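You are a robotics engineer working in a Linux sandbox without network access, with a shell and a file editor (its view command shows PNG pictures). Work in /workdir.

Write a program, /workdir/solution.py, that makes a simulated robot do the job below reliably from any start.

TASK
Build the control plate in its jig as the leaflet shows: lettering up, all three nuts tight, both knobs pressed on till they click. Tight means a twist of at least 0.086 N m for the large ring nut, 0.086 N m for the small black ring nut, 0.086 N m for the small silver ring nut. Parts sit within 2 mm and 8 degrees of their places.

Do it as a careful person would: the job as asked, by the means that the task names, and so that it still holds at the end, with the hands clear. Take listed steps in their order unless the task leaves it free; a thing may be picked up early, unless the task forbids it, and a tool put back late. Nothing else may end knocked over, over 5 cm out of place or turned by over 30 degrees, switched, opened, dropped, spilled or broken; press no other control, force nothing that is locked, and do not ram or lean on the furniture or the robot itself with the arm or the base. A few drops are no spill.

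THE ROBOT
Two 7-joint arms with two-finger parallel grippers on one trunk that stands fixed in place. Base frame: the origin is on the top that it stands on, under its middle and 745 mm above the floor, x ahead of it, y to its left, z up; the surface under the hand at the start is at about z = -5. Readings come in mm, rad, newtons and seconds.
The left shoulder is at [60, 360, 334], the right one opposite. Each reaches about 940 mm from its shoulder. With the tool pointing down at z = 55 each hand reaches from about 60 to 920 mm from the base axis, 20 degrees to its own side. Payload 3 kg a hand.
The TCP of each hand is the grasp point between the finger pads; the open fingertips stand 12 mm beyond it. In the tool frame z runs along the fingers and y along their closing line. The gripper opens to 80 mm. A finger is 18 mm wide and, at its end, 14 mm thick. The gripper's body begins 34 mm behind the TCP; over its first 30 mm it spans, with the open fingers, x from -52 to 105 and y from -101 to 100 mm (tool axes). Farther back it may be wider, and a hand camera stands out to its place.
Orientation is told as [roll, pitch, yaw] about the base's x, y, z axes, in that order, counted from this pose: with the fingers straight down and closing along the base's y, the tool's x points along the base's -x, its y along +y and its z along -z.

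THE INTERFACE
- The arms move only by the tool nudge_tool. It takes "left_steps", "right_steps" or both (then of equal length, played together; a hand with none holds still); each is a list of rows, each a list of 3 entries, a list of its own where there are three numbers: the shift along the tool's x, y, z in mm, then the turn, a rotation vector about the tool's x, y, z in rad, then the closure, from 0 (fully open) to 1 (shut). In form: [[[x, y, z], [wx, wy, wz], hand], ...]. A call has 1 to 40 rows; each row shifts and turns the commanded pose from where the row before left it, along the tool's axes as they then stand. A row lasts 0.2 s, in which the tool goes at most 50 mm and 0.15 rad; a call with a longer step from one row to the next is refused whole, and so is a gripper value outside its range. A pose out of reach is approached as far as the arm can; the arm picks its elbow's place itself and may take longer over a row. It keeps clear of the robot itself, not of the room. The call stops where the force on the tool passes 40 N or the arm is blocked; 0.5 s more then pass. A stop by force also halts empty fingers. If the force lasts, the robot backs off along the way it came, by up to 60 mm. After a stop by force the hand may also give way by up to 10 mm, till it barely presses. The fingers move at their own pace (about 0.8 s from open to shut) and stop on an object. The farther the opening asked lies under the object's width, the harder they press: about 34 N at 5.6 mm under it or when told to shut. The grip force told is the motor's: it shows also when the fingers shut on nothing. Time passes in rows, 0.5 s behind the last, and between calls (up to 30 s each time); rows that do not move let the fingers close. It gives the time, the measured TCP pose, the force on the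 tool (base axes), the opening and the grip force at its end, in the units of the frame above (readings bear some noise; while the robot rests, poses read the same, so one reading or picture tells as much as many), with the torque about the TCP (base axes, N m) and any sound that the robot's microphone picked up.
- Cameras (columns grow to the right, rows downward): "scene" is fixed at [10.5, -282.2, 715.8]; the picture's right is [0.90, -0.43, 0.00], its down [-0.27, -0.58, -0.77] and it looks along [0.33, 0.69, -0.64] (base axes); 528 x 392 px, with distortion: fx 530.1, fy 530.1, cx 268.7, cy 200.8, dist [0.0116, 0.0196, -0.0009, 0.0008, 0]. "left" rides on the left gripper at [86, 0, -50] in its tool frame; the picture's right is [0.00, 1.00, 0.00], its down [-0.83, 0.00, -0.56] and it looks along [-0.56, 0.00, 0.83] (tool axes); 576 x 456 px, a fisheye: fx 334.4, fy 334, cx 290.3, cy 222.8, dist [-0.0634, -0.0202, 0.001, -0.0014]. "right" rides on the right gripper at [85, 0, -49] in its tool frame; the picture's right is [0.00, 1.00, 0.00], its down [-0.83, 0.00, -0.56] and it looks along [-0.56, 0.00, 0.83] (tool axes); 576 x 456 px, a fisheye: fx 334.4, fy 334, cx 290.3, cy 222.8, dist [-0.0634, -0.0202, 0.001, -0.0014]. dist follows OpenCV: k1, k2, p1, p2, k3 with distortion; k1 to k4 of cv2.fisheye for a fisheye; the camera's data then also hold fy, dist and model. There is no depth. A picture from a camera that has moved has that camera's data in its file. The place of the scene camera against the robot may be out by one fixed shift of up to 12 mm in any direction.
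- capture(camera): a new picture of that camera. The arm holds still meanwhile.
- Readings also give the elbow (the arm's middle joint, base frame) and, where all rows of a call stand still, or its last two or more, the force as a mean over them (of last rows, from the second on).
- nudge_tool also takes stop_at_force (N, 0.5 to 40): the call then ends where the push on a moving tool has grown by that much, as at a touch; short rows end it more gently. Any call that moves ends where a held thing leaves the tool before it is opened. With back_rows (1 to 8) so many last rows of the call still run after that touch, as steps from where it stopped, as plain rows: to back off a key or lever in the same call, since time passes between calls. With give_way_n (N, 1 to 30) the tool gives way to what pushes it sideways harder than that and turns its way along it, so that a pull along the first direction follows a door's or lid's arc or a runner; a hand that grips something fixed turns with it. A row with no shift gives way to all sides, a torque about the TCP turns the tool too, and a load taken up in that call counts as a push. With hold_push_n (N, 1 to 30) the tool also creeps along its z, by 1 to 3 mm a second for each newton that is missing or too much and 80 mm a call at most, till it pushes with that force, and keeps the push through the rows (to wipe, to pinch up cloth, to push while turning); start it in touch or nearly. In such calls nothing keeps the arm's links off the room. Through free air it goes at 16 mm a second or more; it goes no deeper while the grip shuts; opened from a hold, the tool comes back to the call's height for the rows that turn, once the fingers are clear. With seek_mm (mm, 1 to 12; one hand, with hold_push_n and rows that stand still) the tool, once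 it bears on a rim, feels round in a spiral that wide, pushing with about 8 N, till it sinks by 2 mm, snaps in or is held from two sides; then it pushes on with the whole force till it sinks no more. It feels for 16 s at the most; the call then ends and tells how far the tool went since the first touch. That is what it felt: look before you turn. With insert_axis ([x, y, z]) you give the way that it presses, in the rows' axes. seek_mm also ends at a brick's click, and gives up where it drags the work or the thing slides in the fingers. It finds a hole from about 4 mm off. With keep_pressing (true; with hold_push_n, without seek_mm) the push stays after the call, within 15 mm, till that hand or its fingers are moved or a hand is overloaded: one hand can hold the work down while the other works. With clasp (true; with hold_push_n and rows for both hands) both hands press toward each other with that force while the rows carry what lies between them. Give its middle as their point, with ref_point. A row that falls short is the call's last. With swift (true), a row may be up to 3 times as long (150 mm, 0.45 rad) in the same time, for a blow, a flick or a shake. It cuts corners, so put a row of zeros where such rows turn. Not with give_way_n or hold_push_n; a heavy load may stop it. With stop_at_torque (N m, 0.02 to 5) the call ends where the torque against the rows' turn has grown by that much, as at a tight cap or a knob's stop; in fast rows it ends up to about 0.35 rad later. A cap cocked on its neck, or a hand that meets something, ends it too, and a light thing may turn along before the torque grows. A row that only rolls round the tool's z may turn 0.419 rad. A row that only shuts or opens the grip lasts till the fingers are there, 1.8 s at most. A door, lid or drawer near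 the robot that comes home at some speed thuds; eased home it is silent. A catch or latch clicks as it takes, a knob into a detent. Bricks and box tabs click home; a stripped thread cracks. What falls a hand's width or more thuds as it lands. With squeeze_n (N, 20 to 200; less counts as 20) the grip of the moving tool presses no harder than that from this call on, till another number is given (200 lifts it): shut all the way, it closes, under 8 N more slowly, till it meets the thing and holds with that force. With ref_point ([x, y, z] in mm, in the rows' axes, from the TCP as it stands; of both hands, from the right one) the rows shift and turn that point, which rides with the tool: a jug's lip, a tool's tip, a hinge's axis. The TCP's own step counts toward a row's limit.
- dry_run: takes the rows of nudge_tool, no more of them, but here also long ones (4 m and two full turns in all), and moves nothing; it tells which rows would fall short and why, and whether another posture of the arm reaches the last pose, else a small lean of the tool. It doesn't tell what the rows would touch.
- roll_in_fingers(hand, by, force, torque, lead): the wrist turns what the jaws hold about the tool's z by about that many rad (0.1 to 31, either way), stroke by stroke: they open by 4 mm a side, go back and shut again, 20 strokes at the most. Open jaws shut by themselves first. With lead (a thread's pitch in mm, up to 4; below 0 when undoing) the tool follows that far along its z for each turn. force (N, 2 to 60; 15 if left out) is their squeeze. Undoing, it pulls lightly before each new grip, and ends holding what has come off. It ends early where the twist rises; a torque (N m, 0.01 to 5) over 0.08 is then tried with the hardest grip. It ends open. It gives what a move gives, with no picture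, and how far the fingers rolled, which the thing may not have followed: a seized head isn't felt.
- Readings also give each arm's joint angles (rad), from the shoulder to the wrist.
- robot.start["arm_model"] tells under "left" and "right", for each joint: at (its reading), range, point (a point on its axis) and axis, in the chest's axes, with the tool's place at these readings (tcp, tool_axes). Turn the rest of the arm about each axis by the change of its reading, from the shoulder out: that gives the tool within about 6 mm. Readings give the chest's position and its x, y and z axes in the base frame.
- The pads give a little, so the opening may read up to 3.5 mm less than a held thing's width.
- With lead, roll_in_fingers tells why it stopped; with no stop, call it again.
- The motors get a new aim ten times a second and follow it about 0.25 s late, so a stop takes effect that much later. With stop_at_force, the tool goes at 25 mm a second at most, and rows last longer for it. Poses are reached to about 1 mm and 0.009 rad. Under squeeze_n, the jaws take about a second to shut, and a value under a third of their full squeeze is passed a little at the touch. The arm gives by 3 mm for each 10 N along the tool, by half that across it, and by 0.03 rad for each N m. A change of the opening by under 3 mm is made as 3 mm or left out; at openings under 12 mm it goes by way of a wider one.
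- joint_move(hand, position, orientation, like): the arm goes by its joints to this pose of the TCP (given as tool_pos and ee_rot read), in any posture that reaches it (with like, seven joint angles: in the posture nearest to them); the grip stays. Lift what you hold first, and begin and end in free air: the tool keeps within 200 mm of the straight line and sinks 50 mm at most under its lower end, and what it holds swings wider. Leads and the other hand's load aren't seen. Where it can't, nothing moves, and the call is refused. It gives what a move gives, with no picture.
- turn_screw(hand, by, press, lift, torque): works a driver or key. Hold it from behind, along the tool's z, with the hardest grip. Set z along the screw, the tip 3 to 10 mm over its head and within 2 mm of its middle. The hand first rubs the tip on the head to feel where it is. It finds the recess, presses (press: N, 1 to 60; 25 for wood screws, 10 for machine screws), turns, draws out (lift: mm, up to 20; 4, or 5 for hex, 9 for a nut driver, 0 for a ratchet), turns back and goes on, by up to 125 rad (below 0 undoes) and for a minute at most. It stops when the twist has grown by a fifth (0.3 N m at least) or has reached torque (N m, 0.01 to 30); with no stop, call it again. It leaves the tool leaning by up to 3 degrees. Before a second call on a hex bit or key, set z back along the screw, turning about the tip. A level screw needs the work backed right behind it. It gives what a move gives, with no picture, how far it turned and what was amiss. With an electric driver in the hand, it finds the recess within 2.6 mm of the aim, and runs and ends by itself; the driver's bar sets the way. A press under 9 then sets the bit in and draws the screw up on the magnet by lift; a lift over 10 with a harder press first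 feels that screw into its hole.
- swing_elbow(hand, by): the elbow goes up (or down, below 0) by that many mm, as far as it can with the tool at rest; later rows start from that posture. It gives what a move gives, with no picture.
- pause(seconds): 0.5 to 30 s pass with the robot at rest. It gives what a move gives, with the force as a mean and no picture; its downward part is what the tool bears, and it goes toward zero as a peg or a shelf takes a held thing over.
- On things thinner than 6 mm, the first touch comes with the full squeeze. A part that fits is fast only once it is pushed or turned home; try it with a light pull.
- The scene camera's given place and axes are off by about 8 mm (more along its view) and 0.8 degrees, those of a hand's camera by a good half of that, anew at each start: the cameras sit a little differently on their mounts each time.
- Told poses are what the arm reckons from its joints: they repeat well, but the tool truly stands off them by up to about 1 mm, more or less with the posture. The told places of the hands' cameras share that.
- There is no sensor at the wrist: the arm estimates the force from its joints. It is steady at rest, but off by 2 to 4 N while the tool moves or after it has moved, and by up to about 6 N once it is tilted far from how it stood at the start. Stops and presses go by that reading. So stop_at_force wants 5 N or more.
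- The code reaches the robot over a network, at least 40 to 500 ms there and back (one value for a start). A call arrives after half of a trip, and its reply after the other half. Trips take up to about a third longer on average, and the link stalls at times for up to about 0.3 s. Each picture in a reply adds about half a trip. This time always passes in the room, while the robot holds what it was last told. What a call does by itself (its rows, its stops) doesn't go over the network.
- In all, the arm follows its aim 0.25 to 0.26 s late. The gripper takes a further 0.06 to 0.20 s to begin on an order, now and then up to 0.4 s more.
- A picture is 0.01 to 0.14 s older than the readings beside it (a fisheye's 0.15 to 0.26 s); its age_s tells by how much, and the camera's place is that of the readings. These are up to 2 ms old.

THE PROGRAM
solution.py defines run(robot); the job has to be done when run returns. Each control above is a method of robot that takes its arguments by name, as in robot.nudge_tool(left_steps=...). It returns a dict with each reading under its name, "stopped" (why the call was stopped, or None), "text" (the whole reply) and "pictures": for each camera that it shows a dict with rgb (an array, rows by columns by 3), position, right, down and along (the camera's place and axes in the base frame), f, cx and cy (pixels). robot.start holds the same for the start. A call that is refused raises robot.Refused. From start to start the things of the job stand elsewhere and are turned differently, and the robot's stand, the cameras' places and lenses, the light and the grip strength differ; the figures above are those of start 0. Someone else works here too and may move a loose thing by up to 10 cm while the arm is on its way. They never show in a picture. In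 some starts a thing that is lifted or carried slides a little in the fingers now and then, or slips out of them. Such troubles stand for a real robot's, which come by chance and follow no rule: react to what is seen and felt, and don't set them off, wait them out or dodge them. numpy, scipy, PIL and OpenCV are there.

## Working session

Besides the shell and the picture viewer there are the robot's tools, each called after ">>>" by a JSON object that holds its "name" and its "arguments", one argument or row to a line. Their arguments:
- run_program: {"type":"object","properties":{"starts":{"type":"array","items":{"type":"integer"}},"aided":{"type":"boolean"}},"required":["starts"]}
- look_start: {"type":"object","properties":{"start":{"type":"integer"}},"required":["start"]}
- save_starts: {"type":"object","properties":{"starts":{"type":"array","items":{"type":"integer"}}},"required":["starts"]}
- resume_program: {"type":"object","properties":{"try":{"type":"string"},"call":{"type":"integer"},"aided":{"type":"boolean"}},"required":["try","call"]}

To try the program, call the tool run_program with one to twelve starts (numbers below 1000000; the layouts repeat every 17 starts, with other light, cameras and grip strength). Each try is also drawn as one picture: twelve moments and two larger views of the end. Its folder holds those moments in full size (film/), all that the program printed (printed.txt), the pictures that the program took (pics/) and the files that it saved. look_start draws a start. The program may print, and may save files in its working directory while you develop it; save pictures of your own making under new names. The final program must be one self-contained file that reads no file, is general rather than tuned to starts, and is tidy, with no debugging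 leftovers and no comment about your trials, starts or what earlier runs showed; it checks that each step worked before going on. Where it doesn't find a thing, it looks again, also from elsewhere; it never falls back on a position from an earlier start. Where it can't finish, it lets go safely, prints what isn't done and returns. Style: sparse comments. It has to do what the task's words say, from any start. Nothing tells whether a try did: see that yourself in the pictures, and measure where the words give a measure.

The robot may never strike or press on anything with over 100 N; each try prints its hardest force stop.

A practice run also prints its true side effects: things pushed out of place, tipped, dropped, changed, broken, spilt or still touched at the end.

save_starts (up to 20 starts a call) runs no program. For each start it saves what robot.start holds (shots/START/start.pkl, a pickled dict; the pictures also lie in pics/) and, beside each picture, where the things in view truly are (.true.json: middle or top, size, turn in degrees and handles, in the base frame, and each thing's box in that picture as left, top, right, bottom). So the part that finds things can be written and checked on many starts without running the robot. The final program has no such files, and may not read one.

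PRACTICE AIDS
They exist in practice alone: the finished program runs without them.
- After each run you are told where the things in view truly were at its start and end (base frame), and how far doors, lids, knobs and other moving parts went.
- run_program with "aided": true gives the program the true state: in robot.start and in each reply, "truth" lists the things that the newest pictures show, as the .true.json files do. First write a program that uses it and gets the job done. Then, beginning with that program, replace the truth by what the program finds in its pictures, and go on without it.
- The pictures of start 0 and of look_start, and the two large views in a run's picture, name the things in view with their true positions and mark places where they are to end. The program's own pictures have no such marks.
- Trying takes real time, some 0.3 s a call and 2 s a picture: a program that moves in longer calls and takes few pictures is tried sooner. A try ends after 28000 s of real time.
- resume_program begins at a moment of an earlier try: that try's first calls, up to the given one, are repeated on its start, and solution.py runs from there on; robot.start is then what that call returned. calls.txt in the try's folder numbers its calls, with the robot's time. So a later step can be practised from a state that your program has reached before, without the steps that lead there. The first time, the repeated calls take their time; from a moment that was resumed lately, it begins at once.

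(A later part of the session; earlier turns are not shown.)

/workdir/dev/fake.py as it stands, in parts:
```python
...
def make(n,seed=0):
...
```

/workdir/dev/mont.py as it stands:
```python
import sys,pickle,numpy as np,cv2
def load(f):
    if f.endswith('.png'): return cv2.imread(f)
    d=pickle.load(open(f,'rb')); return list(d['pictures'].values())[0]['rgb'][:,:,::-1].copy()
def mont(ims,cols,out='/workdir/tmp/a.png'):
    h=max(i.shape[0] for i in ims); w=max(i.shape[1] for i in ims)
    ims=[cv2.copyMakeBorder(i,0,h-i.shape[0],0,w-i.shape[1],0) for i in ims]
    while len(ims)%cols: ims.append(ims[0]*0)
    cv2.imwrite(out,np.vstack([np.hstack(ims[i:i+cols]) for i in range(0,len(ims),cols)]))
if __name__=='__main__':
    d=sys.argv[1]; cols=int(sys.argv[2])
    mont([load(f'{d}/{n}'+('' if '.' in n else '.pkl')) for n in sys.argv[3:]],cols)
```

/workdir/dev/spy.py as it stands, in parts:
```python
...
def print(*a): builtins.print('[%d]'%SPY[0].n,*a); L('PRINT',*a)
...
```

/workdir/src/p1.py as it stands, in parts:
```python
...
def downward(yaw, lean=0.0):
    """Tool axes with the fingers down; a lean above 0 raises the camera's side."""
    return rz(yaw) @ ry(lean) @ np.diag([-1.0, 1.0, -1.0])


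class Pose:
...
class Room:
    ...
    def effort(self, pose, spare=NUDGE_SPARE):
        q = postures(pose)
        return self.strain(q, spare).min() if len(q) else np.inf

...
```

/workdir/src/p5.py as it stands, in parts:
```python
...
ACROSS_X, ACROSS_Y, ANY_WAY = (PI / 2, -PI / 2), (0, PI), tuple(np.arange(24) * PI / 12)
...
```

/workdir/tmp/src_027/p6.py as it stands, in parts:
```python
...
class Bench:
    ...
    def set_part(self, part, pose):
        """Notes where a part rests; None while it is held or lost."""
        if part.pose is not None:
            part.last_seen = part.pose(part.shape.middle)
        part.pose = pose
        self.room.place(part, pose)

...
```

```bash
cd /workdir && cat src/p7.py
```

```text
# ---------------------------------------------------------------- the job

OVERVIEWS = [Pose([400, 330, 340], downward(0, 0.6)), Pose([330, 170, 340], downward(0, 0.4)),
             Pose([330, 380, 340], downward(-0.8, 0.2))]
TWISTS, THREAD = (0.12, 0.105, 0.095), 0.75


def aimed(target, yaw, lean, distance):
    """The tool pose at which the camera sees a point from that far, clear of the fingers."""
    R = downward(yaw, lean)
    return Pose(target - R @ (distance * np.array([-0.43, 0, 0.903]) + [86, 0, -50]), R)


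class Job(Bench):
    def __init__(self, robot):
        super().__init__()
        self.robot, self.arm = robot, Arm(robot, self.room)
        self.eye = Eye(robot, self.arm)

    def look_at(self, target, distance, lean, opening=60, unlike=None):
        """A picture of a point from a handy side; with unlike, from another side than that view."""
        options = []
        for yaw, other, extra in product(ANY_WAY[::2], (-0.15, 0.1, 0.35, 0.6, 0.85), (0, 35, 90)):
            pose = aimed(target, yaw, other, distance + extra)
            if self.room.clear(hand_points(opening), [pose], 13) and pose.p[2] > self.jig.p[2] + 62:
                alike = 0 if unlike is None else 8 * max(0, pose.R[:, 1] @ unlike.tool.R[:, 1])
                options.append((self.room.effort(pose) + 6 * abs(other - lean) + extra / 10 + alike, pose))
        for cost, pose in sorted(options, key=first)[:6]:
            with suppress(OutOfReach):
                self.arm.visit(pose, opening=opening)
                return self.eye.look()
        raise OutOfReach("there is no view of %s" % target.round())

    def park_right_arm(self):
        start = told_pose(self.robot.start, "right")
        high, aside = Pose([*start.p[:2], 420], start.R), Pose([480, -380, 420], start.R)
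        self.robot.nudge_tool(right_steps=rows_between(start, high, 0, 40) + rows_between(high, aside, 0, 40))

    def survey(self):
        """Finds the jig, the leaflet and the parts that have no place of their own."""
        self.park_right_arm()
        leftmost = (ball_centres(self.arm.q[None])[0, :, 1] + RADII).max()
        self.room.add("wall", Pose(), [-900, max(525, leftmost + 18), -100], [900, 2000, 1500])
        wide = next((view for view in self.wide_views(None) if self.find_jig(view)), None)
        if wide is None:
            raise Lost("the jig is not in sight")
        self.eye.balance(wide, self.jig)
        self.set_leaflet(self.spot_leaflet(wide))
        for part in self.parts:
            self.set_part(part, part.home and self.jig @ part.home)
        for part in self.parts:
            if part.pose is None:
                self.search(part, wide)

    def find_jig(self, wide):
        """Measures the jig from close by, and with it how the camera sits on the hand."""
        jig, score = self.spot_jig(wide)
        if score < 0.6:
            return False
        self.set_jig(jig.raised(10))
        self.set_leaflet(jig @ Pose([0, 110, -BOARD_DROP]))
        views = [self.look_at(jig([0, 0, JIG_TOP]), 175, 0.6, 40)]
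        views.append(self.look_at(jig([0, 0, JIG_TOP]), 160, 0.35, 14, views[0]))
        self.eye.find_pads(views + [wide])
        jig = self.spot_jig(wide)[0]
        jigs = [fit(view, JIG, jig, LEVEL, (), (12, 8, 5, 3))[0] for view in views]
        scores = self.eye.calibrate(views + [wide], jigs)
        self.set_jig(fit(views[1], JIG, jigs[1], LEVEL)[0])
        return min(scores) > 0.5

    def wide_views(self, near):
        if near is not None:
            with suppress(OutOfReach):
                view = self.look_at(near, 230, 0.35, 80)
                yield view
                yield self.look_at(near, 230, 0.1, 80, view)
        for pose in OVERVIEWS:
            with suppress(OutOfReach):
                self.arm.visit(pose, opening=80)
                yield self.eye.look()

    def search(self, part, *views):
        """Looks for a part from afar, then from close by wherever it may be."""
        near, radius = (self.jig.p, 600) if part.last_seen is None else (part.last_seen, 120)
        tried = []
        for view in chain(views, self.wide_views(part.last_seen)):
            guesses = []
            for strength, place in self.leads(view, part, near, radius, 3 if part.kind in ("pot", "plate") else 12):
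                pose, score = self.recognise(view, part, place)
                if not self.is_post(part, pose):
                    guesses.append((score + 0.4 * strength, pose(part.shape.middle)))
            if part.home:
                guesses.append((self.refine(view, part, self.jig @ part.home)[1] + 0.2, self.jig(part.home(part.shape.middle))))
            fresh = (middle for _, middle in sorted(guesses, key=first, reverse=True)
                     if all(norm(middle - point) > 10 for point in tried))
            for middle in islice(fresh, 2):
                tried.append(middle)
                with suppress(OutOfReach):
                    if self.inspect(part, middle):
                        return
            radius *= 1.5
        raise Lost("the %s is nowhere to be seen" % part.name)

    def inspect(self, part, near):
        """Looks closely for a part near a point, from a second side too unless the first look settles it."""
        view = self.look_at(near, 120 + part.shape.radius, -0.15)
        pose, score = self.identify(view, part, near)
        if norm((self.jig(part.seat.p) - near)[:2]) < 35 and self.seated(view, part, score - 0.1):
            return True
        if self.accept(view, part, pose, score, 0.64):
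            return True
        other = self.look_at(near, 120 + part.shape.radius, -0.15, unlike=view)
        fits = [fit(view, part.shape, start, part.freedom(RESTING), self.others(part), also=[other])
                for start in (pose, self.identify(other, part, near)[0])]
        pose, score = self.resolve([view, other], part, near)
        return self.accept(view, part, *max(fits + [(pose, score - 0.05)], key=second), 0.5)

    def accept(self, view, part, pose, score, enough=None):
        """Notes a fit as the part's pose if the picture bears it out, else notes the part as lost."""
        good = (score > (enough or (0.47 if part.kind == "nut" else 0.4)) and not self.is_post(part, pose)
                and shows_colour(view, part.shape, pose, part.colour))
        self.set_part(part, pose if good else None)
        return good

    def seated(self, view, part, rival=0.0):
        pose, score, proud = self.over_seat(view, part)
        good = self.accept(view, part, pose, score * (score > rival and proud < part.slack))
        part.proud = proud if good else None
        if good:
            self.room.place(part, self.jig @ part.seat)
        return good

    def arrival(self, part, transfer, tool):
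        """The hand's poses at the end of a transfer."""
        last = self.jig @ transfer.goal @ tool
        return [last.raised(transfer.height)] + (Planner(self.room, self.jig, part).turns(last) if transfer.final else [last])

    def pick(self, part, transfer):
        """Takes a part; returns the hand's pose in its frame."""
        arm, planned, grip = self.arm, part.pose, transfer.grip
        self.set_part(part, None)
        arrival = self.arrival(part, transfer, grip.tool)
        loaded = np.vstack([hand_points(grip.width), grip.tool.inv(part.shape.hull)])
        way = arm.low_way(planned.raised(LIFT) @ grip.tool, arrival, loaded)
        self.set_part(part, planned)
        arm.visit(planned @ grip.clear, planned @ grip.tool, *(way and way + arrival), opening=grip.width + GAP)
        view = self.eye.look()
        pose, score = self.refine(view, part, planned)
        if not self.accept(view, part, pose, score) or norm(pose.R - planned.R) > 0.4 or norm(pose.p - planned.p) > 7:
            raise Trouble("the %s is not where it was" % part.name)
        arm.line(pose @ grip.clear)
        grasp = pose @ grip.tool
        self.set_part(part, None)
        spare = self.room.distance(grasp(grid([-9, 9], [-10, 10], [12]))).min()
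        if spare < 1.6:
            touched = arm.feel(grasp @ Pose([0, 0, 3.5]))
            if touched and arm.pose.p[2] < grasp.p[2] + 2:
                arm.nudge(rows_between(arm.aim, arm.aim.raised(0.3), arm.closure, 1))
        else:
            arm.feel(grasp)
        if norm(arm.pose.p - grasp.p) > 4:
            arm.line(pose @ grip.clear)
            raise OutOfReach("the fingers met something beside the %s" % part.name)
        arm.jaws(0, 25)
        arm.load, arm.taken_at = grip.tool.inv(part.shape.hull), arm.pose
        if abs(arm.opening - grip.width + 0.5) > 3:
            self.let_go(grip.width + GAP, norm(grip.tool.p - grip.clear.p))
            raise Trouble("the grip on the %s is not as planned" % part.name)
        tool = pose.inv @ arm.pose
        tool = tool @ Pose([0, tool.inv(grip.tool.p)[1], 0])
        arm.line(arm.aim.raised(LIFT))
        return tool

    def let_go(self, opening, back):
        """Opens the fingers and draws them back, as far as the arm can."""
        self.arm.load = NOTHING
        self.arm.jaws(min(opening, 80))
        with suppress(OutOfReach):
            self.arm.line(self.arm.aim @ Pose([0, 0, -back]))

    def in_hand(self, view, part, tool):
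        """Measures the hand's pose in the frame of the part that it holds."""
        held, pad = view.tool @ tool.inv, view.tool @ Pose([0, 0, 6])
        twirls = np.r_[-0.4:0.41:0.2] if part.kind in ("pot", "switch") else [0]
        fits = [fit(view, part.shape, held, part.freedom([.5, .5, .3, .002, .002, .01]))]
        starts = [pad @ Pose(R=ry(swing)) @ pad.inv @ held @ Pose(R=rz(twirl))
                  for swing in np.r_[-0.6:0.61:0.1] for twirl in twirls]
        shifts = grid(np.r_[-7:7.1:0.7], [0], np.r_[-4:8.1:0.7]) @ view.tool.R.T
        for _, start in scan(view, part.shape, starts, shifts, 2)[:4]:
            axes = np.c_[np.cross(view.tool.R[:, 1], start.R[:, 2]), view.tool.R[:, 1], start.R[:, 2]]
            pose, score = fit(view, part.shape, start, [2, .5, 2, .003, .1, .003 + max(twirls) / 8], axes=axes)
            fits.append((pose, score - 0.07))
        pose, score = max(fits, key=second)
        if score < 0.4:
            raise Trouble("the %s does not sit in the fingers as it should" % part.name)
        return pose.inv @ view.tool

    def put(self, part, transfer, tool):
        """Sets the held part down, looking anew before each try."""
        arm, goal, height = self.arm, transfer.goal, transfer.height
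        arm.bring(*self.arrival(part, transfer, tool))
        slack = part.slack if transfer.final else 4.0
        for attempt in range(4):
            view = self.eye.look()
            if abs(arm.opening - transfer.grip.width + 0.5) > 3:
                raise Trouble("the %s has slipped" % part.name)
            tool = self.in_hand(view, part, tool)
            jig = self.refit_jig(view, (part.shape, view.tool @ tool.inv)) if transfer.final else self.jig
            target = jig @ goal @ tool
            arm.line(target.raised(height - 2), 0.3)
            arm.feel(target.raised(-3), 6)
            if attempt and arm.pose.p[2] - target.p[2] > slack:
                arm.nudge(arm.still(3), hold_push_n=8, seek_mm=2, insert_axis=(-arm.pose.R[2]).tolist())
            if arm.pose.p[2] - target.p[2] < slack:
                return tool
            arm.line(target.raised(height))
        raise Trouble("the %s does not go into its place" % part.name)

    def carry(self, part, to_seat=True):
        """One transfer of a part."""
        arm, transfer = self.arm, self.planner(part).plan(part.pose, to_seat=to_seat)
        if transfer is None:
            barred, part.barred = part.barred, []
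            raise (Trouble if barred else Lost)("the hand cannot get at the %s" % part.name)
        arm.leave()
        doubtful = part.pose @ transfer.grip.tool
        try:
            tool = self.pick(part, transfer)
            doubtful, arm.sounds = self.jig @ transfer.goal @ transfer.grip.tool, ""
            tool = self.put(part, transfer, tool)
        except OutOfReach:
            part.barred.append(doubtful)
            raise
        pose, arm.load = arm.pose @ tool.inv, NOTHING
        part.last_seen = pose(part.shape.middle)
        if transfer.final and part.kind == "nut":
            self.catch_thread(part, tool.inv.p)
        self.let_go(transfer.grip.width + GAP, norm(transfer.grip.tool.p - transfer.grip.clear.p))
        view = self.eye.look()
        if not (self.seated(view, part) if transfer.final else self.accept(view, part, *self.refine(view, part, pose))):
            raise Trouble("the %s did not stay where it was put" % part.name)

    def catch_thread(self, nut, centre):
        """Turns the held nut as far as the wrist goes, under a light push."""
        count = int(Planner(self.room, self.jig, nut).stroke(self.arm.aim)[0] / 0.2)
        self.arm.nudge([[[0, 0, 0], [0, 0, 0.2], 1.0]] * max(count, 1), hold_push_n=4, ref_point=[*centre[:2], 0])

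    def hover(self, part, height, opening):
        """Holds the hand upright over a seated part and measures it; returns the hand's pose at that height on it."""
        arm, planner = self.arm, Planner(self.room, self.jig, part)
        poses = [Pose(part.pose.p + [0, 0, height], downward(yaw)) for yaw in ANY_WAY]
        pose = min(poses, key=lambda p: planner.effort(p) + planner.effort(p.raised(22)) + 0.3 * norm(p.R - arm.aim.R)
                   + (2 * planner.stroke(p)[1] if part.kind == "nut" else 0))
        try:
            arm.jaws(opening)
            arm.bring(pose.raised(22), *planner.turns(pose))
        except OutOfReach:
            part.barred.append(pose)
            raise
        if not self.seated(self.eye.look(), part):
            raise Trouble("the %s is not on its place" % part.name)
        return Pose(part.pose.p + [0, 0, height], pose.R)

    def roll(self, angle, twist):
        reply = self.robot.roll_in_fingers(hand="left", by=angle, force=15, torque=twist, lead=THREAD)
        self.arm.closure = float(1 - reply["left_opening"] / 80)
        return reply["fingers rolled"], "twist" in self.arm.note(reply)

    def tighten(self, nut):
        """Rolls a nut down its thread, centring the hand anew now and then, till it withstands the twist twice."""
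        arm, width, idle = self.arm, nut.holds[0].width, 0.0
        for _ in range(16):
            pose = self.hover(nut, 13, width + GAP)
            angle = float(np.clip(2 * PI * nut.proud / THREAD + 4, 8, 16))
            pose = pose.raised(max(0, angle / (2 * PI) * THREAD - nut.proud))
            arm.line(pose.raised(20), 0.5)
            if arm.feel(pose) and arm.pose.p[2] > pose.p[2] + 2:
                raise Trouble("the fingers met something beside the %s" % nut.name)
            if nut.proud > 4:
                arm.jaws(0, 25)
                self.catch_thread(nut, [0, 0])
                arm.jaws(width + GAP)
                arm.line(Pose(arm.aim.p, pose.R))
            # Once the nut is down and no stop comes, the fingers slip: less twist is asked.
            twist = TWISTS[min(int(idle / 14), len(TWISTS) - 1)]
            rolled, tight = self.roll(angle, twist)
            tight = tight and self.roll(1.5, twist)[1]
            idle += rolled * (nut.proud < 1.5)
            arm.line(arm.aim.raised(20))
            if tight and self.seated(self.eye.look(), nut) and nut.proud < 2:
                return
        raise Lost("the %s does not get tight" % nut.name)

    def press(self, knob):
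        """Presses a knob with the shut fingertips, harder and harder, till it clicks."""
        arm = self.arm
        if "snap" not in arm.sounds:
            pose = self.hover(knob, knob.shape.high[2] + 12, 0)
            arm.line(pose.raised(10), 0.5)
            arm.feel(pose.raised(-4))
            for push in (20, 30):
                if "snap" not in arm.sounds:
                    arm.nudge(arm.still(8), hold_push_n=push)
            if "snap" not in arm.sounds:
                arm.nudge([[[0, 0, 0.3], [0, 0, 0], 1.0]] * 40, stop_at_force=33)
            arm.line(pose.raised(22), guard=40)
        if "snap" not in arm.sounds:
            raise Trouble("the %s did not click" % knob.name)

    def secure(self, part):
        return not self.gets_barred(part) or self.carry(part, to_seat=False)

    def build(self, part):
        if part.proud is None:
            self.carry(part)
        if part.proud is not None and part.round:
            (self.tighten if part.kind == "nut" else self.press)(part)
        return part.proud is not None

    def persist(self, step, part):
        """Repeats a step till it tells that it is done, finding the part anew where a mishap has moved it."""
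        for _ in range(14):
            try:
                if part.pose is None:
                    self.search(part)
                if step(part):
                    return
            except (Trouble, self.robot.Refused) as why:
                if len(self.arm.load):
                    with suppress(Trouble):
                        self.set_aside(part)
                if isinstance(why, Lost):
                    raise
                print("Trying again: %s." % why)
        raise Lost("the %s could not be fitted" % part.name)

    def havens(self, part):
        """Poses from which the load may be lowered: where it was taken, and over open places."""
        arm, poses = self.arm, []
        places = self.jig(grid(np.r_[-200:261:20], np.r_[-60:61:15], [0]))
        costs = norm(places - arm.aim.p, axis=1) / 60 - self.room.distance(places + [0, 0, 70], 70.0)
        for place, R in product(places[np.argsort(costs)[:8]], (arm.aim.R, arm.taken_at.R)):
            held = arm.load @ R.T
            poses.append(Pose(place - np.r_[(held.min(0) + held.max(0))[:2] / 2, (arm.points @ R[2]).min() - 10], R))
        poses, back = sorted(poses, key=lambda p: self.room.effort(p) + norm(p.R - arm.aim.R))[:6:2], [arm.taken_at.raised(36)]
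        return back + poses if part.kind == "plate" or norm((arm.aim.p - back[0].p)[:2]) < 5 else poses + back

    def set_aside(self, part):
        """Frees the hand after a mishap; what it still holds, perhaps lower than before, is set down by touch."""
        arm, load = self.arm, self.arm.load
        arm.load = NOTHING
        arm.jaws(0, 25)
        arm.load = np.vstack([load, load - 25 * arm.pose.R[2]])
        for pose in self.havens(part):
            with suppress(Trouble):
                if arm.opening > 2:
                    arm.bring(pose)
                    arm.feel(pose.raised(-46))
                break
        part.last_seen = self.on_ground(arm.pose.p)
        self.let_go(arm.opening + GAP, 30)


def run(robot):
    job = Job(robot)
    left = list(job.parts)
    try:
        job.survey()
        for part in job.parts:
            if part.kind == "pot":
                job.persist(job.secure, part)
        while left:
            job.persist(job.build, left[0])
            left.pop(0)
    except (Trouble, robot.Refused) as why:
        print("Stopped: %s. Not fitted: %s." % (why, ", ".join(part.name for part in left)))
    with suppress(Trouble, robot.Refused):
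        job.arm.visit(OVERVIEWS[0])
```

```bash
cd /workdir && cat dev/fake.py dev/spy.py; cat d.sh r.sh lr.sh lg.sh; ls dev
```

```text
import os; os.environ['OMP_NUM_THREADS']='1'; os.environ['OPENBLAS_NUM_THREADS']='1'
exec(open('/workdir/dev/off.py').read())
from cam import truth,start
exec(open('/workdir/dev/tru.py').read())
def desc(P):
    R=P.R; lean=np.degrees(np.arctan2(R[2,0],-R[2,2])); yaw=np.degrees(np.arctan2(-R[0,1],R[1,1])); return '(%.0f %.0f %.0f y%.0f l%.0f)'%(*P.p,yaw,lean)
V=int(os.environ.get('V',0))
class Fake:
    class Refused(Exception): pass
    def __init__(s,q):
        s.q=np.array(q); s.w=80.; s.hold=0; s.heard=''; s.reset(); s.start=s.reply()
    def reset(s): s.n=dict(N=0,J=0,Jrad=0,JL=0); s.worst=np.array([99.,99.])
    def reply(s,stopped=None):
        P=tool_at(s.q); h,s.heard=s.heard,''
        return {'left_tool_pos':P.p,'left_ee_rot':Rotation.from_matrix(P.R@downward(0)).as_euler('xyz'),'left_joint angles':s.q,'left_opening':s.w,'stopped':stopped,'heard':h}
    def sim(s,rows):
        a=b=tool_at(s.q)
        for r in rows: b=b@Pose(r[0],rot(r[1]))
        return drift(s.q[None],a,b)
    def dry_run(s,left_steps): return {'text':'ok' if s.sim(left_steps)[1][0] else 'fall short'}
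    def track(s,Q): s.worst=np.minimum(s.worst,[self_clearance(Q).min(),s.room.arm_clearance(Q).min()])
    def nudge_tool(s,left_steps,stop_at_force=None,hold_push_n=0,**k):
        rows=left_steps[:-3] if stop_at_force==6 and s.job.goalz is not None and (tool_at(s.sim(left_steps)[0][-1][0]).p[2]<s.job.goalz+1) else left_steps
        p,ok=s.sim(rows); s.q=p[-1][0]; s.track(np.vstack(p)); s.n['N']+=1
        s.w=max(80*(1-left_steps[-1][2]),s.hold if k.get('squeeze_n',25)==25 and left_steps[-1][2]==1 and s.w>1 else 0)
        if hold_push_n>10: s.heard='snap'
        if V: print('  N',desc(tool_at(s.q)),s.q.round(2),self_clearance(s.q[None]).round())
        return s.reply('touch' if rows is not left_steps else None)
    def joint_move(s,like,**k):
        d=np.abs(s.q-like).max(); s.track(np.linspace(s.q,like,9)); s.q=np.array(like); s.n['J']+=1; s.n['Jrad']+=d; s.n['JL']+=d*(len(s.job.arm.load)>0)
        if V: print('  J',desc(tool_at(s.q)),s.q.round(2),self_clearance(s.q[None]).round())
        return s.reply()
    def roll_in_fingers(s,by,**k):
        r=min(by,s.left); s.left-=r; return dict(s.reply('twist' if r<by else None),**{'fingers rolled':r})
class E_:
    def __init__(s,robot,arm): s.arm=arm
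    def look(s): v=copy(s); v.tool=s.arm.pose; return v
Eye=E_
class FJ(Job):
    goalz=None
    def refine(s,v,part,pose): return pose,1
    def accept(s,v,part,pose,score,enough=None): s.set_part(part,pose); return True
    def in_hand(s,v,part,tool): return tool
    def refit_jig(s,*a): return s.jig
    def over_seat(s,v,part):
        pr=s.robot.left/2/PI*.75 if part.kind=='nut' else 0; return (s.jig@part.seat).raised(pr),1,pr
    def search(s,part): s.set_part(part,s.was)
    def pick(s,part,t):
        s.was=part.pose; s.robot.hold=t.grip.width-.5; s.robot.left=38; s.txt+=' | %.0f %s>%s%s'%(t.grip.width,desc(part.pose@t.grip.tool),desc(s.jig@t.goal@t.grip.tool),'' if t.final else ' STAGE')
        if V: print(s.txt)
        super().pick(part,t); s.goalz=(s.jig@t.goal@t.grip.tool).p[2]-3; return t.grip.tool
def make(n,seed=0):
    T=truth(n); rng=np.random.default_rng(seed); r=Fake(start(n)['left_joint angles']); b=FJ(r); r.room=b.room; r.job=b
    D=Pose(rng.uniform(-1,1,3)*[3,3,5]*(seed>0)); J=D@true_jig(T); b.set_jig(J); b.set_leaflet(D@true_foot(T))
    for p in b.parts:
        P=J@p.home if p.home else D@true_pose(T,p)
        if p.kind=='pot':
            P.p[2]=J.p[2]-(14 if P.p[2]<J.p[2]-7 else 0)
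            if T[TN[p.name]]['tilt']>45: P=Pose([*T[TN[p.name]]['centre'][:2],P.p[2]],rz(.05 if n==5 else .3))@p.rest(ry(PI/2)@rz(0 if n==5 else PI))
        b.set_part(p,P)
    return b
def go(b,todo=None):
    r=b.robot
    for step,p in todo or [(b.secure,p) for p in b.parts[1:3]]+[(b.build,p) for p in b.parts]:
        t0=time.time(); r.reset(); b.txt=''
        try: b.persist(step,p)
        except Trouble as e: print('FAILED',e); b.set_part(p,b.jig@p.seat)
        if b.txt: print('%-13s %3.0fs N%d J%d %.1f L%.1f'%(p.name,time.time()-t0,*r.n.values()),r.worst.round(),b.txt,flush=True)
if __name__=='__main__':
    for a in sys.argv[1:]:
        print('== layout',a); go(make(*map(int,a.split('.'))))

import pickle, time
np.set_printoptions(precision=3,suppress=True,linewidth=200)
class Spy:
    def __init__(s,robot):
        s.r=robot; s.start=robot.start; s.Refused=robot.Refused; s.n=0; s.f=open('log.txt','w'); s.last=robot.start; s.meta={0:s.slim(robot.start)}; s.T={}
        s.tr(robot.start); s.t0=time.time()
    def slim(s,r): return {k:v for k,v in r.items() if k.startswith('left_') or k in('truth','time_s')}
    def tr(s,r):
        for t in r.get('truth') or []: s.T[t['name']]=t
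    def log(s,*a): builtins.print(*a,file=s.f,flush=True)
    def __getattr__(s,name):
        def call(**k):
            d={a:(np.round(b,3).tolist() if a not in('hand','camera') and not isinstance(b,bool) else b) for a,b in k.items() if not a.endswith('steps') and a!='hand'}
            for a in k:
                if a.endswith('steps'): d[a[0]]=(len(k[a]),np.sum([r[0] for r in k[a]],0).round(1).tolist(),np.sum([r[1] for r in k[a]],0).round(3).tolist(),round(k[a][-1][2],2))
            try: r=getattr(s.r,name)(**k)
            except s.r.Refused as e:
                s.log('   REFUSED',name,d,e,'from',s.last['left_joint angles']); raise
            s.n+=1; s.tr(r)
            if name=='dry_run':
                if 'short' in r['text']: s.log(s.n,'dry',d,r['text'])
            elif name=='capture':
                s.meta[s.n]=dict(s.slim(s.last),truth=r.get('truth')); s.log(s.n,'capture',d)
                pickle.dump(dict(s.meta[s.n],pictures=r['pictures']),open('c%03d.pkl'%s.n,'wb'))
            else:
                s.last=r
                extra=[l for l in r['text'].split('\n') if not l.startswith(('left_','right_','chest','time_s','left joints allow','right joints allow'))]
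                s.log(s.n,name,d,'->t',r['time_s'],'p',r['left_tool_pos'],r['left_ee_rot'],'F',r['left_ft_force'],'T',r['left_ft_torque'][2],'w',r['left_opening'],r['left_finger_force'],'q',np.round(r['left_joint angles'],2).tolist(),*extra)
            return r
        return call
TN={'toggle switch':'toggle switch','blue pot':'blue volume pot','green pot':'green tone pot','plate':'brass control plate','large nut':'large ring nut','black nut':'small black ring nut','silver nut':'small silver ring nut','black knob':'black dome knob','cream knob':'cream dome knob'}
def true_jig(T):
    j=T['alloy jig']; return Pose([*j['centre'][:2],j['foot_top_z'][0]],rz(np.radians(j['yaw'])))
def true_foot(T):
    l=T['control plate leaflet']; return Pose([*l['centre'][:2],l['foot_top_z'][0]],rz(np.radians(l['yaw'])))@Pose([0,-97,0])
def true_pose(T,part):
    t=T[TN[part.name]]; P=Pose([*t['centre'][:2],t['foot_top_z'][0]],rz(np.radians(t['yaw'])))
    return P@Pose([0,3.2,0]) if part.kind=='pot' else P

import builtins
def pd(A,B): d=A.inv@B; return np.r_[d.p,np.degrees(rotvec(d.R))].round(1).tolist()
def desc(P):
    R=P.R; lean=np.degrees(np.arctan2(R[2,0],-R[2,2])); yaw=np.degrees(np.arctan2(-R[0,1],R[1,1])); return '(%.0f %.0f %.0f y%.0f l%.0f)'%(*P.p,yaw,lean)
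SPY=[None]; JOB=[None]; EV=[]
def L(*a): SPY[0].log('   ##',*a)
def print(*a): builtins.print('[%d]'%SPY[0].n,*a); L('PRINT',*a)
def pk(P): return None if P is None else (P.p,P.R)
def hook(cls,name,after):
    f=getattr(cls,name); static=isinstance(cls.__dict__.get(name),staticmethod)
    def g(*a,**k):
        r=f(*a,**k)
        try: after(r,*a)
        except Exception as e: L('HOOK FAILED',name,repr(e))
        return r
    setattr(cls,name,staticmethod(g) if static else g)
def tr(part):
    t=SPY[0].T.get(TN[part.name]); return '' if t is None else 'TRUE %s y%s t%s %s'%(t['centre'],t['yaw'],t['tilt'],t['foot_top_z'])
def state(job):
    if job.jig is not None: pickle.dump(dict(cal=[pk(m) for m in (job.eye.told_mount,job.eye.mount,job.jig,job.foot)],parts=[pk(p.pose) for p in job.parts],proud=[p.proud for p in job.parts],gain=job.eye.gain),open('s%03d.pkl'%SPY[0].n,'wb'))
def _look(v,eye): v.n=SPY[0].n
hook(Eye,'look',_look)
def _cal(r,eye,views,jigs):
    L('cal',np.round(r,2),(eye.mount.p-eye.told_mount.p).round(1),rotvec(eye.mount.R@eye.told_mount.R.T)); pickle.dump([pk(m) for m in (eye.told_mount,eye.mount,fit(views[1],JIG,jigs[1],LEVEL)[0])],open('cal.pkl','wb'))
hook(Eye,'calibrate',_cal)
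def _plan(t,pl,pose,*a):
    if a: return
    job,part=JOB[0],pl.part
    state(job); L('PLAN',part.name,*([None] if t is None else ['cost %.1f w %.1f'%(t.cost,t.grip.width),t.grip.tool.p.round(),desc(part.pose@t.grip.tool),desc(job.jig@t.goal@t.grip.tool),t.final,t.goal.p.round(),'tilt %.0f'%np.degrees(t.goal.tilt)]))
hook(Planner,'plan',_plan)
hook(Bench,'resolve',lambda r,job,views,part,near: L('resolve',[v.n for v in views],'%.2f'%r[1],r[0].p.round(1),'tilt %.0f'%np.degrees(r[0].tilt)))
_fit=fit; FITS=[]
def fit(view,shape,pose,spread,*a,**k):
    P,s=_fit(view,shape,pose,spread,*a,**k); FITS.append(round(s,2)); return P,s
def _bel(r,job,view,part,pose,score,*a):
    L('seen' if r else 'NOTSEEN',part.name,'c%d'%view.n,round(score,2),pose.p.round(1),'yaw %.1f tilt %.1f'%(np.degrees(pose.yaw),np.degrees(pose.tilt)),tr(part)); EV.append(('seen',view.n,part.name,pk(pose),score,r))
hook(Job,'accept',_bel)
hook(Bench,'over_seat',lambda r,job,view,part: L('over_seat',part.name,'score %.2f proud %.1f'%r[1:]))
def _ih(r,job,view,part,tool): L('in hand',part.name,pd(tool,r),FITS[-4:],tr(part)); EV.append(('hand',view.n,part.name,pk(tool),pk(r)))
hook(Job,'in_hand',_ih)
LJ=[None]
hook(Bench,'refit_jig',lambda r,job,*a: (L('jig',pd(job.jig,r),FITS[-1]),LJ.__setitem__(0,r)))
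hook(Job,'put',lambda r,job,part,t,tool: L('put',part.name,pd(LJ[0]@t.goal if t.final else job.jig@t.goal,job.arm.pose@r.inv)))
hook(Job,'build',lambda r,job,part: r and (L('BUILT',part.name,tr(part)),state(job)))
hook(Job,'__init__',lambda r,job,robot: JOB.__setitem__(0,job))
_run=run
def run(robot):
    SPY[0]=Spy(robot)
    try: _run(SPY[0])
    finally: pickle.dump(EV,open('ev.pkl','wb'))
    JOB[0].eye.look(); print('real %.0f s'%(time.time()-SPY[0].t0))
cd /workdir; cat src/p?.py dev/spy.py $1 > solution.py; python3 -m py_compile solution.py
# r.sh RUN N BUILT [PROUD] [extra.py]: builds a resuming solution.py with the state inlined
cd /workdir; python3 - "$@" <<'P'
import sys,pickle,numpy as np
run,n,built=sys.argv[1],int(sys.argv[2]),int(sys.argv[3]); proud=sys.argv[4] if len(sys.argv)>4 else 'None'
blob=open('/workdir/runs/%s/s%03d.pkl'%(run,n),'rb').read()
s=open('dev/resume.py').read().replace("pickle.load(open('/workdir/runs/%s/s%03d.pkl'%(run,n),'rb'))","pickle.loads(%r)"%blob)
open('tmp/res.py','w').write(s+"resume(0,0,%d,%s)\n"%(built,proud)+(open(sys.argv[5]).read() if len(sys.argv)>5 else ''))
P
sh d.sh tmp/res.py
# lr.sh RUN FROM TO [WIDTH]
sh /workdir/lg.sh $1 | sed -E "s/'squeeze_n'/sq/; s/'l': //; s/ TRUE/ T/; s/->t [0-9.]+ //; s/,\[-?0\.0[0-9]*,-?0\.0[0-9]*,-?0\.0[0-9]*\],/,/; s/; the commanded pose is now the measured one//; s/\(1 is at the shoulder\)//; s/left hand //" | sed -E "s/ ?head pan,tilt: \[[^]]*\]//; s/np.float64//g" | awk -v a=$2 -v b=$3 '/^[0-9]/{n=$1} n>=a&&n<=b' | cut -c1-${4:-300}
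sed -E "s/'like': \[[^]]*\],? ?//; s/'orientation': \[[^]]*\]//; s/'position': //; s/nudge_tool/N/; s/joint_move/J/; s/'stop_at_force'/sf/; s/stopped in row ([0-9]+) \(left hand\): the force on the tool changed by as much as was asked.*/TOUCH \1/; s/, /,/g" /workdir/runs/$1/log.txt | grep -v "capture"
ba.py
base.py
blk.py
cam.py
dbg.py
dry.py
e1.py
e10.py
e2.py
e3.py
e4.py
e5.py
e6.py
e7.py
e8.py
e9.py
ed.py
fake.py
front.py
kin.py
kin2.py
mont.py
nat.py
off.py
pf.py
ref.py
resume.py
spy.py
t6.py
t8.py
tlead.py
tper.py
tplan.py
tru.py
v1.py
v2.py
v3.py
v4.py
v5.py
v6.py
v7.py
v8.py
```

```bash
cd /workdir && cat dev/off.py dev/ed.py; (timeout 560 python3 dev/fake.py 5 > tmp/f5.txt 2>&1 &  timeout 560 python3 dev/fake.py 7 > tmp/f7.txt 2>&1; wait); cat tmp/f5.txt tmp/f7.txt | cut -c1-330
```

```text
import pickle,glob,sys,re,os,time
sys.path.insert(0,'/workdir/dev')
from mont import mont
for f in sorted(glob.glob('/workdir/src/p*.py')): exec(compile(open(f).read(),f,'exec'))
np.set_printoptions(precision=3,suppress=True,linewidth=200)
def ld(run,n): return pickle.load(open(f'/workdir/runs/{run}/c{n:03d}.pkl','rb'))
def caps(run): return sorted(int(f[-7:-4]) for f in glob.glob(f'/workdir/runs/{run}/c???.pkl'))
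def campose(p): return Pose(p['position'],Rotation.from_matrix(np.array([p['right'],p['down'],p['along']]).T).as_matrix())
def told_mount(run):
    M=[told_pose(d,'left').inv@campose(d['pictures']['left']) for d in (ld(run,n) for n in caps(run)[:20]) if 'left' in d['pictures']]
    return Pose(np.mean([m.p for m in M],0),Rotation.from_matrix([m.R for m in M]).mean().as_matrix()),M
def draw(view,items,crop=None,k=3,gamma=.7):
    """items: list of point arrays in camera frame"""
    uvs=[view.pixels(p) for p in items]
    if crop is None:
        a=np.vstack(uvs); lo=np.maximum(a.min(0)-15,0).astype(int); hi=np.minimum(a.max(0)+15,[576,456]).astype(int)
    else: lo,hi=np.array(crop[:2]),np.array(crop[2:])
    im=view.rgb[lo[1]:hi[1],lo[0]:hi[0],::-1]; im=(255*np.clip(im/255.,0,1)**gamma).astype('uint8')
    if k>20: k=k/max(im.shape[:2])
    im=cv2.resize(im,None,fx=k,fy=k,interpolation=cv2.INTER_CUBIC)
    for uv,c in zip(uvs,[(255,0,255),(255,255,0),(0,0,255),(0,255,0)]*5):
        for u in (uv-lo+.5)*k-.5: cv2.circle(im,(int(round(u[0])),int(round(u[1]))),1,c,-1)
    return im
def views(run,ns):
    M,_=told_mount(run); x=pickle.load(open('/workdir/tmp/ba.pkl','rb'))[run]; m=M.moved(x[:3],x[3:6])
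    out=[]
    for n in ns:
        d=ld(run,n); p=d['pictures']['left']; out.append(View(p,campose(p)@M.inv,m,d['left_opening']))
    return out
def tpose(run,name,n=3):
    t={t['name']:t for t in ld(run,n)['truth']}[name]
    return Pose([*t['centre'][:2],t['foot_top_z'][0]],rz(np.radians(t['yaw'])))
def plane(view,pose,u,v,ur,vr,k=12,gamma=.55,o=(0,0,0)):
    U=np.arange(ur[0],ur[1],1/k); V=np.arange(vr[1],vr[0],-1/k)
    P=U[None,:,None]*np.array(u)+V[:,None,None]*np.array(v)+o
    im=view.sample(view.project(pose(P)))[:,:,::-1]; im=np.ascontiguousarray((255*np.clip(im/255,0,1)**gamma).astype('uint8'))
    for a in range(int(np.ceil(ur[0]/5))*5,ur[1],5):
        cv2.putText(im,str(a),(int((a-ur[0])*k),12),0,.4,(255,255,0))
        for b in range(int(np.ceil(vr[0]/5))*5,vr[1],5): cv2.drawMarker(im,(int((a-ur[0])*k),int((vr[1]-b)*k)),(255,0,255),0,5)
    for b in range(int(np.ceil(vr[0]/5))*5,vr[1],5): cv2.putText(im,str(b),(0,int((vr[1]-b)*k)),0,.4,(255,255,0))
    return im
_views=views
def views(run,ns):
    f=f'/workdir/runs/{run}/cal.pkl'
    if not os.path.exists(f): return _views(run,ns)
    M,m=[Pose(*a) for a in pickle.load(open(f,'rb'))[:2]]; out=[]
    for n in ns:
        d=ld(run,n); p=d['pictures']['left']; out.append(View(p,campose(p)@M.inv,m,d['left_opening']))
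    return out
def jigof(run): return Pose(*pickle.load(open(f'/workdir/runs/{run}/cal.pkl','rb'))[2])
def raw(run,n,crop=(0,0,576,456),k=1,gamma=.7):
    im=list(ld(run,n)['pictures'].values())[0]['rgb'][crop[1]:crop[3],crop[0]:crop[2],::-1]
    return cv2.resize((255*(im/255.)**gamma).astype('uint8'),None,fx=k,fy=k,interpolation=cv2.INTER_CUBIC)
def events(run): return pickle.load(open(f'/workdir/runs/{run}/ev.pkl','rb'))
PARTS={p.name:p for p in kit()}
def overlay(view,shape,pose,k=450,pad=15):
    seen=view.camera.inv@pose; pts=seen(visible(shape)(view,seen)[0])
    a=view.pixels(pts); lo=np.maximum(a.min(0)-pad,0).astype(int); hi=np.minimum(a.max(0)+pad,[576,456]).astype(int)
    return draw(view,[pts],crop=[*lo,*hi],k=k)
def bench(run,n):
    fs=sorted(glob.glob(f'/workdir/runs/{run}/s???.pkl')); f=[x for x in fs if int(x[-7:-4])<=n] or fs[:1]
    s=pickle.load(open(f[-1],'rb')); b=Bench(); b.set_jig(Pose(*s['cal'][2])); b.set_leaflet(Pose(*s['cal'][3]))
    for p,q in zip(b.parts,s['parts']): b.set_part(p,q and Pose(*q))
    return b
def sub(f,a,b,c=1):
    f=f if '/' in f else '/workdir/src/%s.py'%f
    s=open(f).read(); assert a in s,(f,a); open(f,'w').write(s.replace(a,b) if c==0 else s.replace(a,b,c))
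def between(f,a,b,new):
    f=f if '/' in f else '/workdir/src/%s.py'%f
    s=open(f).read(); i=s.index(a); j=s.index(b,i) if b else len(s); open(f,'w').write(s[:i]+new+s[j:])
== layout 5
toggle switch  10s N15 J1 1.2 L0.0 [28. 54.]  | 11 (165 616 49 y-38 l50)>(238 430 59 y-38 l50)
blue pot       25s N20 J13 3.8 L0.7 [-3. 54.]  | 18 (320 273 37 y-27 l-10)>(243 381 47 y-173 l-10)
green pot      61s N53 J23 10.3 L1.3 [-3. 23.]  | 8 (378 562 10 y3 l0)>(231 575 24 y-20 l0) STAGE | 8 (232 574 24 y160 l-15)>(274 328 66 y-53 l75) STAGE | 18 (271 332 56 y37 l-0)>(248 329 47 y-173 l0)
plate          14s N18 J8 2.5 L0.0 [-4. 45.]  | 36 (275 525 24 y97 l-20)>(249 321 52 y97 l-20)
large nut      23s N42 J10 3.6 L1.1 [-7. 54.]  | 18 (214 237 29 y172 l0)>(236 433 59 y-113 l0)
black nut      13s N39 J16 8.6 L3.6 [-2. 54.]  | 14 (221 185 29 y-98 l0)>(242 381 59 y-128 l0)
silver nut     16s N38 J11 5.7 L0.0 [-5. 54.]  | 14 (227 133 29 y-143 l0)>(248 329 59 y-143 l0)
Trying again: the arm finds no way to [242. 381. 105.].
Trying again: the arm finds no way to [242. 381. 105.].
Trying again: the arm finds no way to [242. 381. 105.].
Trying again: the arm finds no way to [242. 381. 105.].
Trying again: the arm finds no way to [242. 381. 105.].
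Trying again: the arm finds no way to [242. 381. 105.].
Trying again: the arm finds no way to [242. 381. 105.].
Trying again: the arm finds no way to [242. 381. 105.].
Trying again: the arm finds no way to [242. 381. 105.].
Trying again: the arm finds no way to [242. 381. 105.].
Trying again: the arm finds no way to [242. 381. 105.].
Trying again: the arm finds no way to [242. 381. 105.].
Trying again: the arm finds no way to [242. 381. 105.].
Trying again: the arm finds no way to [242. 381. 105.].
FAILED the black knob could not be fitted
black knob     83s N32 J6 1.7 L0.3 [ 0. 44.]  | 20 (303 218 31 y-158 l-10)>(243 381 68 y-158 l-10)
Trying again: the arm finds no way to [314. 161.  54.].
Trying again: the arm finds no way to [314. 163.  54.].
Trying again: the arm finds no way to [314. 162.  54.].
Trying again: the arm finds no way to [311. 157.  54.].
Trying again: the arm finds no way to [248. 329. 105.].
Trying again: the arm finds no way to [248. 329. 105.].
Trying again: the arm finds no way to [248. 329. 105.].
Trying again: the arm finds no way to [248. 329. 105.].
Trying again: the arm finds no way to [248. 329. 105.].
Trying again: the arm finds no way to [248. 329. 105.].
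Trying again: the arm finds no way to [248. 329. 105.].
Trying again: the arm finds no way to [248. 329. 105.].
Trying again: the arm finds no way to [248. 329. 105.].
Trying again: the arm finds no way to [248. 329. 105.].
FAILED the cream knob could not be fitted
cream knob     87s N27 J5 1.9 L0.4 [28. 54.]  | 20 (310 161 31 y172 l-10)>(249 329 68 y172 l-10) | 20 (310 162 31 y-158 l-10)>(249 330 68 y-158 l-10) | 20 (310 162 31 y-173 l-10)>(249 330 68 y-173 l-10) | 20 (310 161 31 y112 l-10)>(249 329 68 y142 l-10) | 20 (309 163 31 y-98 l-10)>(249 330 68 y-158 l-10)
== layout 7
Trying again: the arm finds no way to [251. 439.  76.].
toggle switch  17s N23 J7 5.6 L1.2 [ 1. 23.]  | 11 (191 629 50 y78 l0)>(251 439 60 y78 l0) | 11 (193 628 53 y-42 l40)>(253 438 63 y-42 l40)
Trying again: the arm finds no way to [122. 509.  62.].
Trying again: the hand cannot get at the blue pot.
Trying again: the arm finds no way to [122. 509.  62.].
Trying again: the hand cannot get at the blue pot.
Trying again: the arm finds no way to [122. 509.  62.].
Trying again: the hand cannot get at the blue pot.
Trying again: the arm finds no way to [122. 509.  62.].
Trying again: the hand cannot get at the blue pot.
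Trying again: the arm finds no way to [122. 509.  62.].
Trying again: the hand cannot get at the blue pot.
Trying again: the arm finds no way to [122. 509.  62.].
Trying again: the hand cannot get at the blue pot.
Trying again: the arm finds no way to [122. 509.  62.].
Trying again: the hand cannot get at the blue pot.
FAILED the blue pot could not be fitted
blue pot      155s N2 J0 0.0 L0.0 [45. 54.]  | 8 (122 509 36 y-134 l0)>(254 387 60 y63 l0) | 8 (122 509 36 y-134 l0)>(254 387 60 y63 l0) | 8 (122 509 36 y-134 l0)>(254 387 60 y63 l0) | 8 (122 509 36 y-134 l0)>(254 387 60 y63 l0) | 8 (122 509 36 y-134 l0)>(254 387 60 y63 l0) | 8 (122 509 36 y-134 l0)>(254 387 60 y63 l0) | 8 (122 
green pot      46s N31 J21 10.4 L4.5 [-2. 54.]  | 8 (139 241 38 y103 l-20)>(265 149 52 y123 l-20) STAGE | 18 (267 147 40 y3 l0)>(257 335 50 y-177 l0)
Trying again: the arm finds no way to [291. 642.  46.].
plate          29s N16 J11 6.7 L3.5 [-2. 29.]  | 36 (291 642 26 y93 l0)>(251 441 54 y93 l0) | 36 (291 655 27 y93 l-10)>(250 454 54 y93 l-10)
large nut      25s N48 J10 3.1 L0.5 [-3. 30.]  | 18 (216 245 32 y168 l0)>(251 439 62 y-87 l0)
black nut      21s N44 J17 6.7 L0.3 [ 1. 54.]  | 14 (219 193 32 y-102 l0)>(254 387 62 y-117 l0)
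silver nut     18s N39 J7 1.3 L0.0 [-5. 54.]  | 14 (222 141 32 y-147 l0)>(257 335 62 y-132 l0)
Trying again: the arm finds no way to [308. 218.  57.].
black knob     14s N25 J8 3.0 L0.8 [-2. 54.]  | 20 (304 219 34 y168 l-10)>(255 387 71 y168 l-10) | 20 (303 220 34 y-87 l-10)>(255 388 71 y-147 l-10)
Trying again: the arm finds no way to [307. 159.  57.].
Trying again: the arm finds no way to [311. 162.  57.].
cream knob     20s N24 J9 2.7 L0.4 [-1. 54.]  | 20 (306 162 34 y108 l-10)>(257 334 71 y138 l-10) | 20 (307 163 34 y168 l-10)>(258 335 71 y168 l-10) | 20 (306 164 34 y-87 l-10)>(258 336 71 y-147 l-10)
```

```bash
cd /workdir && cat > tmp/a.py <<'E'
__name__='x'
exec(open('/workdir/dev/fake.py').read())
b=make(5)
for p in b.parts: b.set_part(p,b.jig@p.seat)
print(b.jig.p)
for part in b.parts[7:]:
  P=part.pose.p+[0,0,part.shape.high[2]+12]; print(P)
  for lean in (0,-.1,-.2,.1):
    for up in (0,12,22):
        print(lean,up,np.array([b.room.effort(Pose(P+[0,0,up],downward(y,lean))) for y in ANY_WAY]).round(0))
E
python3 tmp/a.py
```

```text
[242. 381.   9.]
[242.  381.   83.3]
0 0 [inf inf inf inf inf inf inf inf inf inf  7.  7.  7.  7.  7.  7. inf inf inf inf inf inf inf inf]
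0 12 [inf inf inf inf inf inf inf inf inf inf inf inf inf inf inf inf inf inf inf inf inf inf inf inf]
0 22 [inf inf inf inf inf inf inf inf inf inf inf inf inf inf inf inf inf inf inf inf inf inf inf inf]
-0.1 0 [inf inf inf inf inf inf inf inf inf  9.  3.  2.  2.  2.  2.  3. inf inf inf inf inf inf inf inf]
-0.1 12 [inf inf inf inf inf inf inf inf inf  8.  4.  3.  3.  3.  3.  4. 10. inf inf inf inf inf inf inf]
-0.1 22 [inf inf inf inf inf inf inf inf inf  7.  5.  4.  4.  4.  4.  5.  9. inf inf inf inf inf inf inf]
-0.2 0 [inf inf inf inf inf inf inf inf inf  5.  2.  2.  2.  2.  2.  3.  6. inf inf inf inf inf inf inf]
-0.2 12 [inf inf inf inf inf inf inf inf inf  5.  3.  2.  2.  2.  2.  3.  6. inf inf inf inf inf inf inf]
-0.2 22 [inf inf inf inf inf inf inf inf inf  5.  3.  3.  3.  3.  3.  3.  6. inf inf inf inf inf inf inf]
0.1 0 [inf inf inf  9. inf inf inf inf inf inf  7.  6. inf 15.  6.  7. inf inf inf inf inf  9. inf inf]
0.1 12 [inf inf inf  8. 10. inf inf inf inf inf  6.  6.  9.  8.  5.  7. inf inf inf inf inf  8. 10. inf]
0.1 22 [inf inf inf  6.  9. inf inf inf inf inf  6.  5.  7.  7.  5.  7. inf inf inf inf inf  7.  8. inf]
[248.337 329.388  83.3  ]
0 0 [inf inf  6. 10. inf inf inf inf  7.  5.  5.  5.  5.  5.  5. 10. inf inf inf inf  7. 10. inf inf]
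0 12 [inf inf 12. 12. inf inf inf inf 12. 12. 12. 12. 12. 12. 12. 12. inf inf inf inf 13. 12. inf inf]
0 22 [inf inf inf inf inf inf inf inf inf inf inf inf inf inf inf inf inf inf inf inf inf inf inf inf]
-0.1 0 [inf inf  9. inf inf inf inf inf  4.  2.  2.  2.  2.  2.  2.  6. inf inf inf inf inf inf inf inf]
-0.1 12 [inf inf  9. inf inf inf inf inf  4.  3.  3.  2.  3.  3.  3.  5. inf inf inf inf 11. inf inf inf]
-0.1 22 [inf inf  8. inf inf inf inf inf  4.  3.  3.  3.  3.  3.  4.  5. inf inf inf inf  9. inf inf inf]
-0.2 0 [inf inf inf inf inf inf inf inf  4.  2.  2.  2.  2.  2.  2.  4. inf inf inf inf inf inf inf inf]
-0.2 12 [inf inf 15. inf inf inf inf inf  4.  2.  2.  2.  2.  2.  2.  4. inf inf inf inf inf inf inf inf]
-0.2 22 [inf inf 11. inf inf inf inf 10.  4.  3.  3.  3.  3.  3.  3.  4. inf inf inf inf inf inf inf inf]
0.1 0 [inf inf  4.  5. inf inf inf inf inf  5.  5. inf inf  5.  6. inf inf inf inf inf  4.  6. inf inf]
0.1 12 [inf inf  4.  5. inf inf inf inf 11.  5.  5. 10.  8.  5.  6. inf inf inf inf inf  4.  6. inf inf]
0.1 22 [inf inf  4.  5. inf inf inf inf 10.  5.  5.  7.  7.  5.  5. inf inf inf inf inf  4.  5. inf inf]
```

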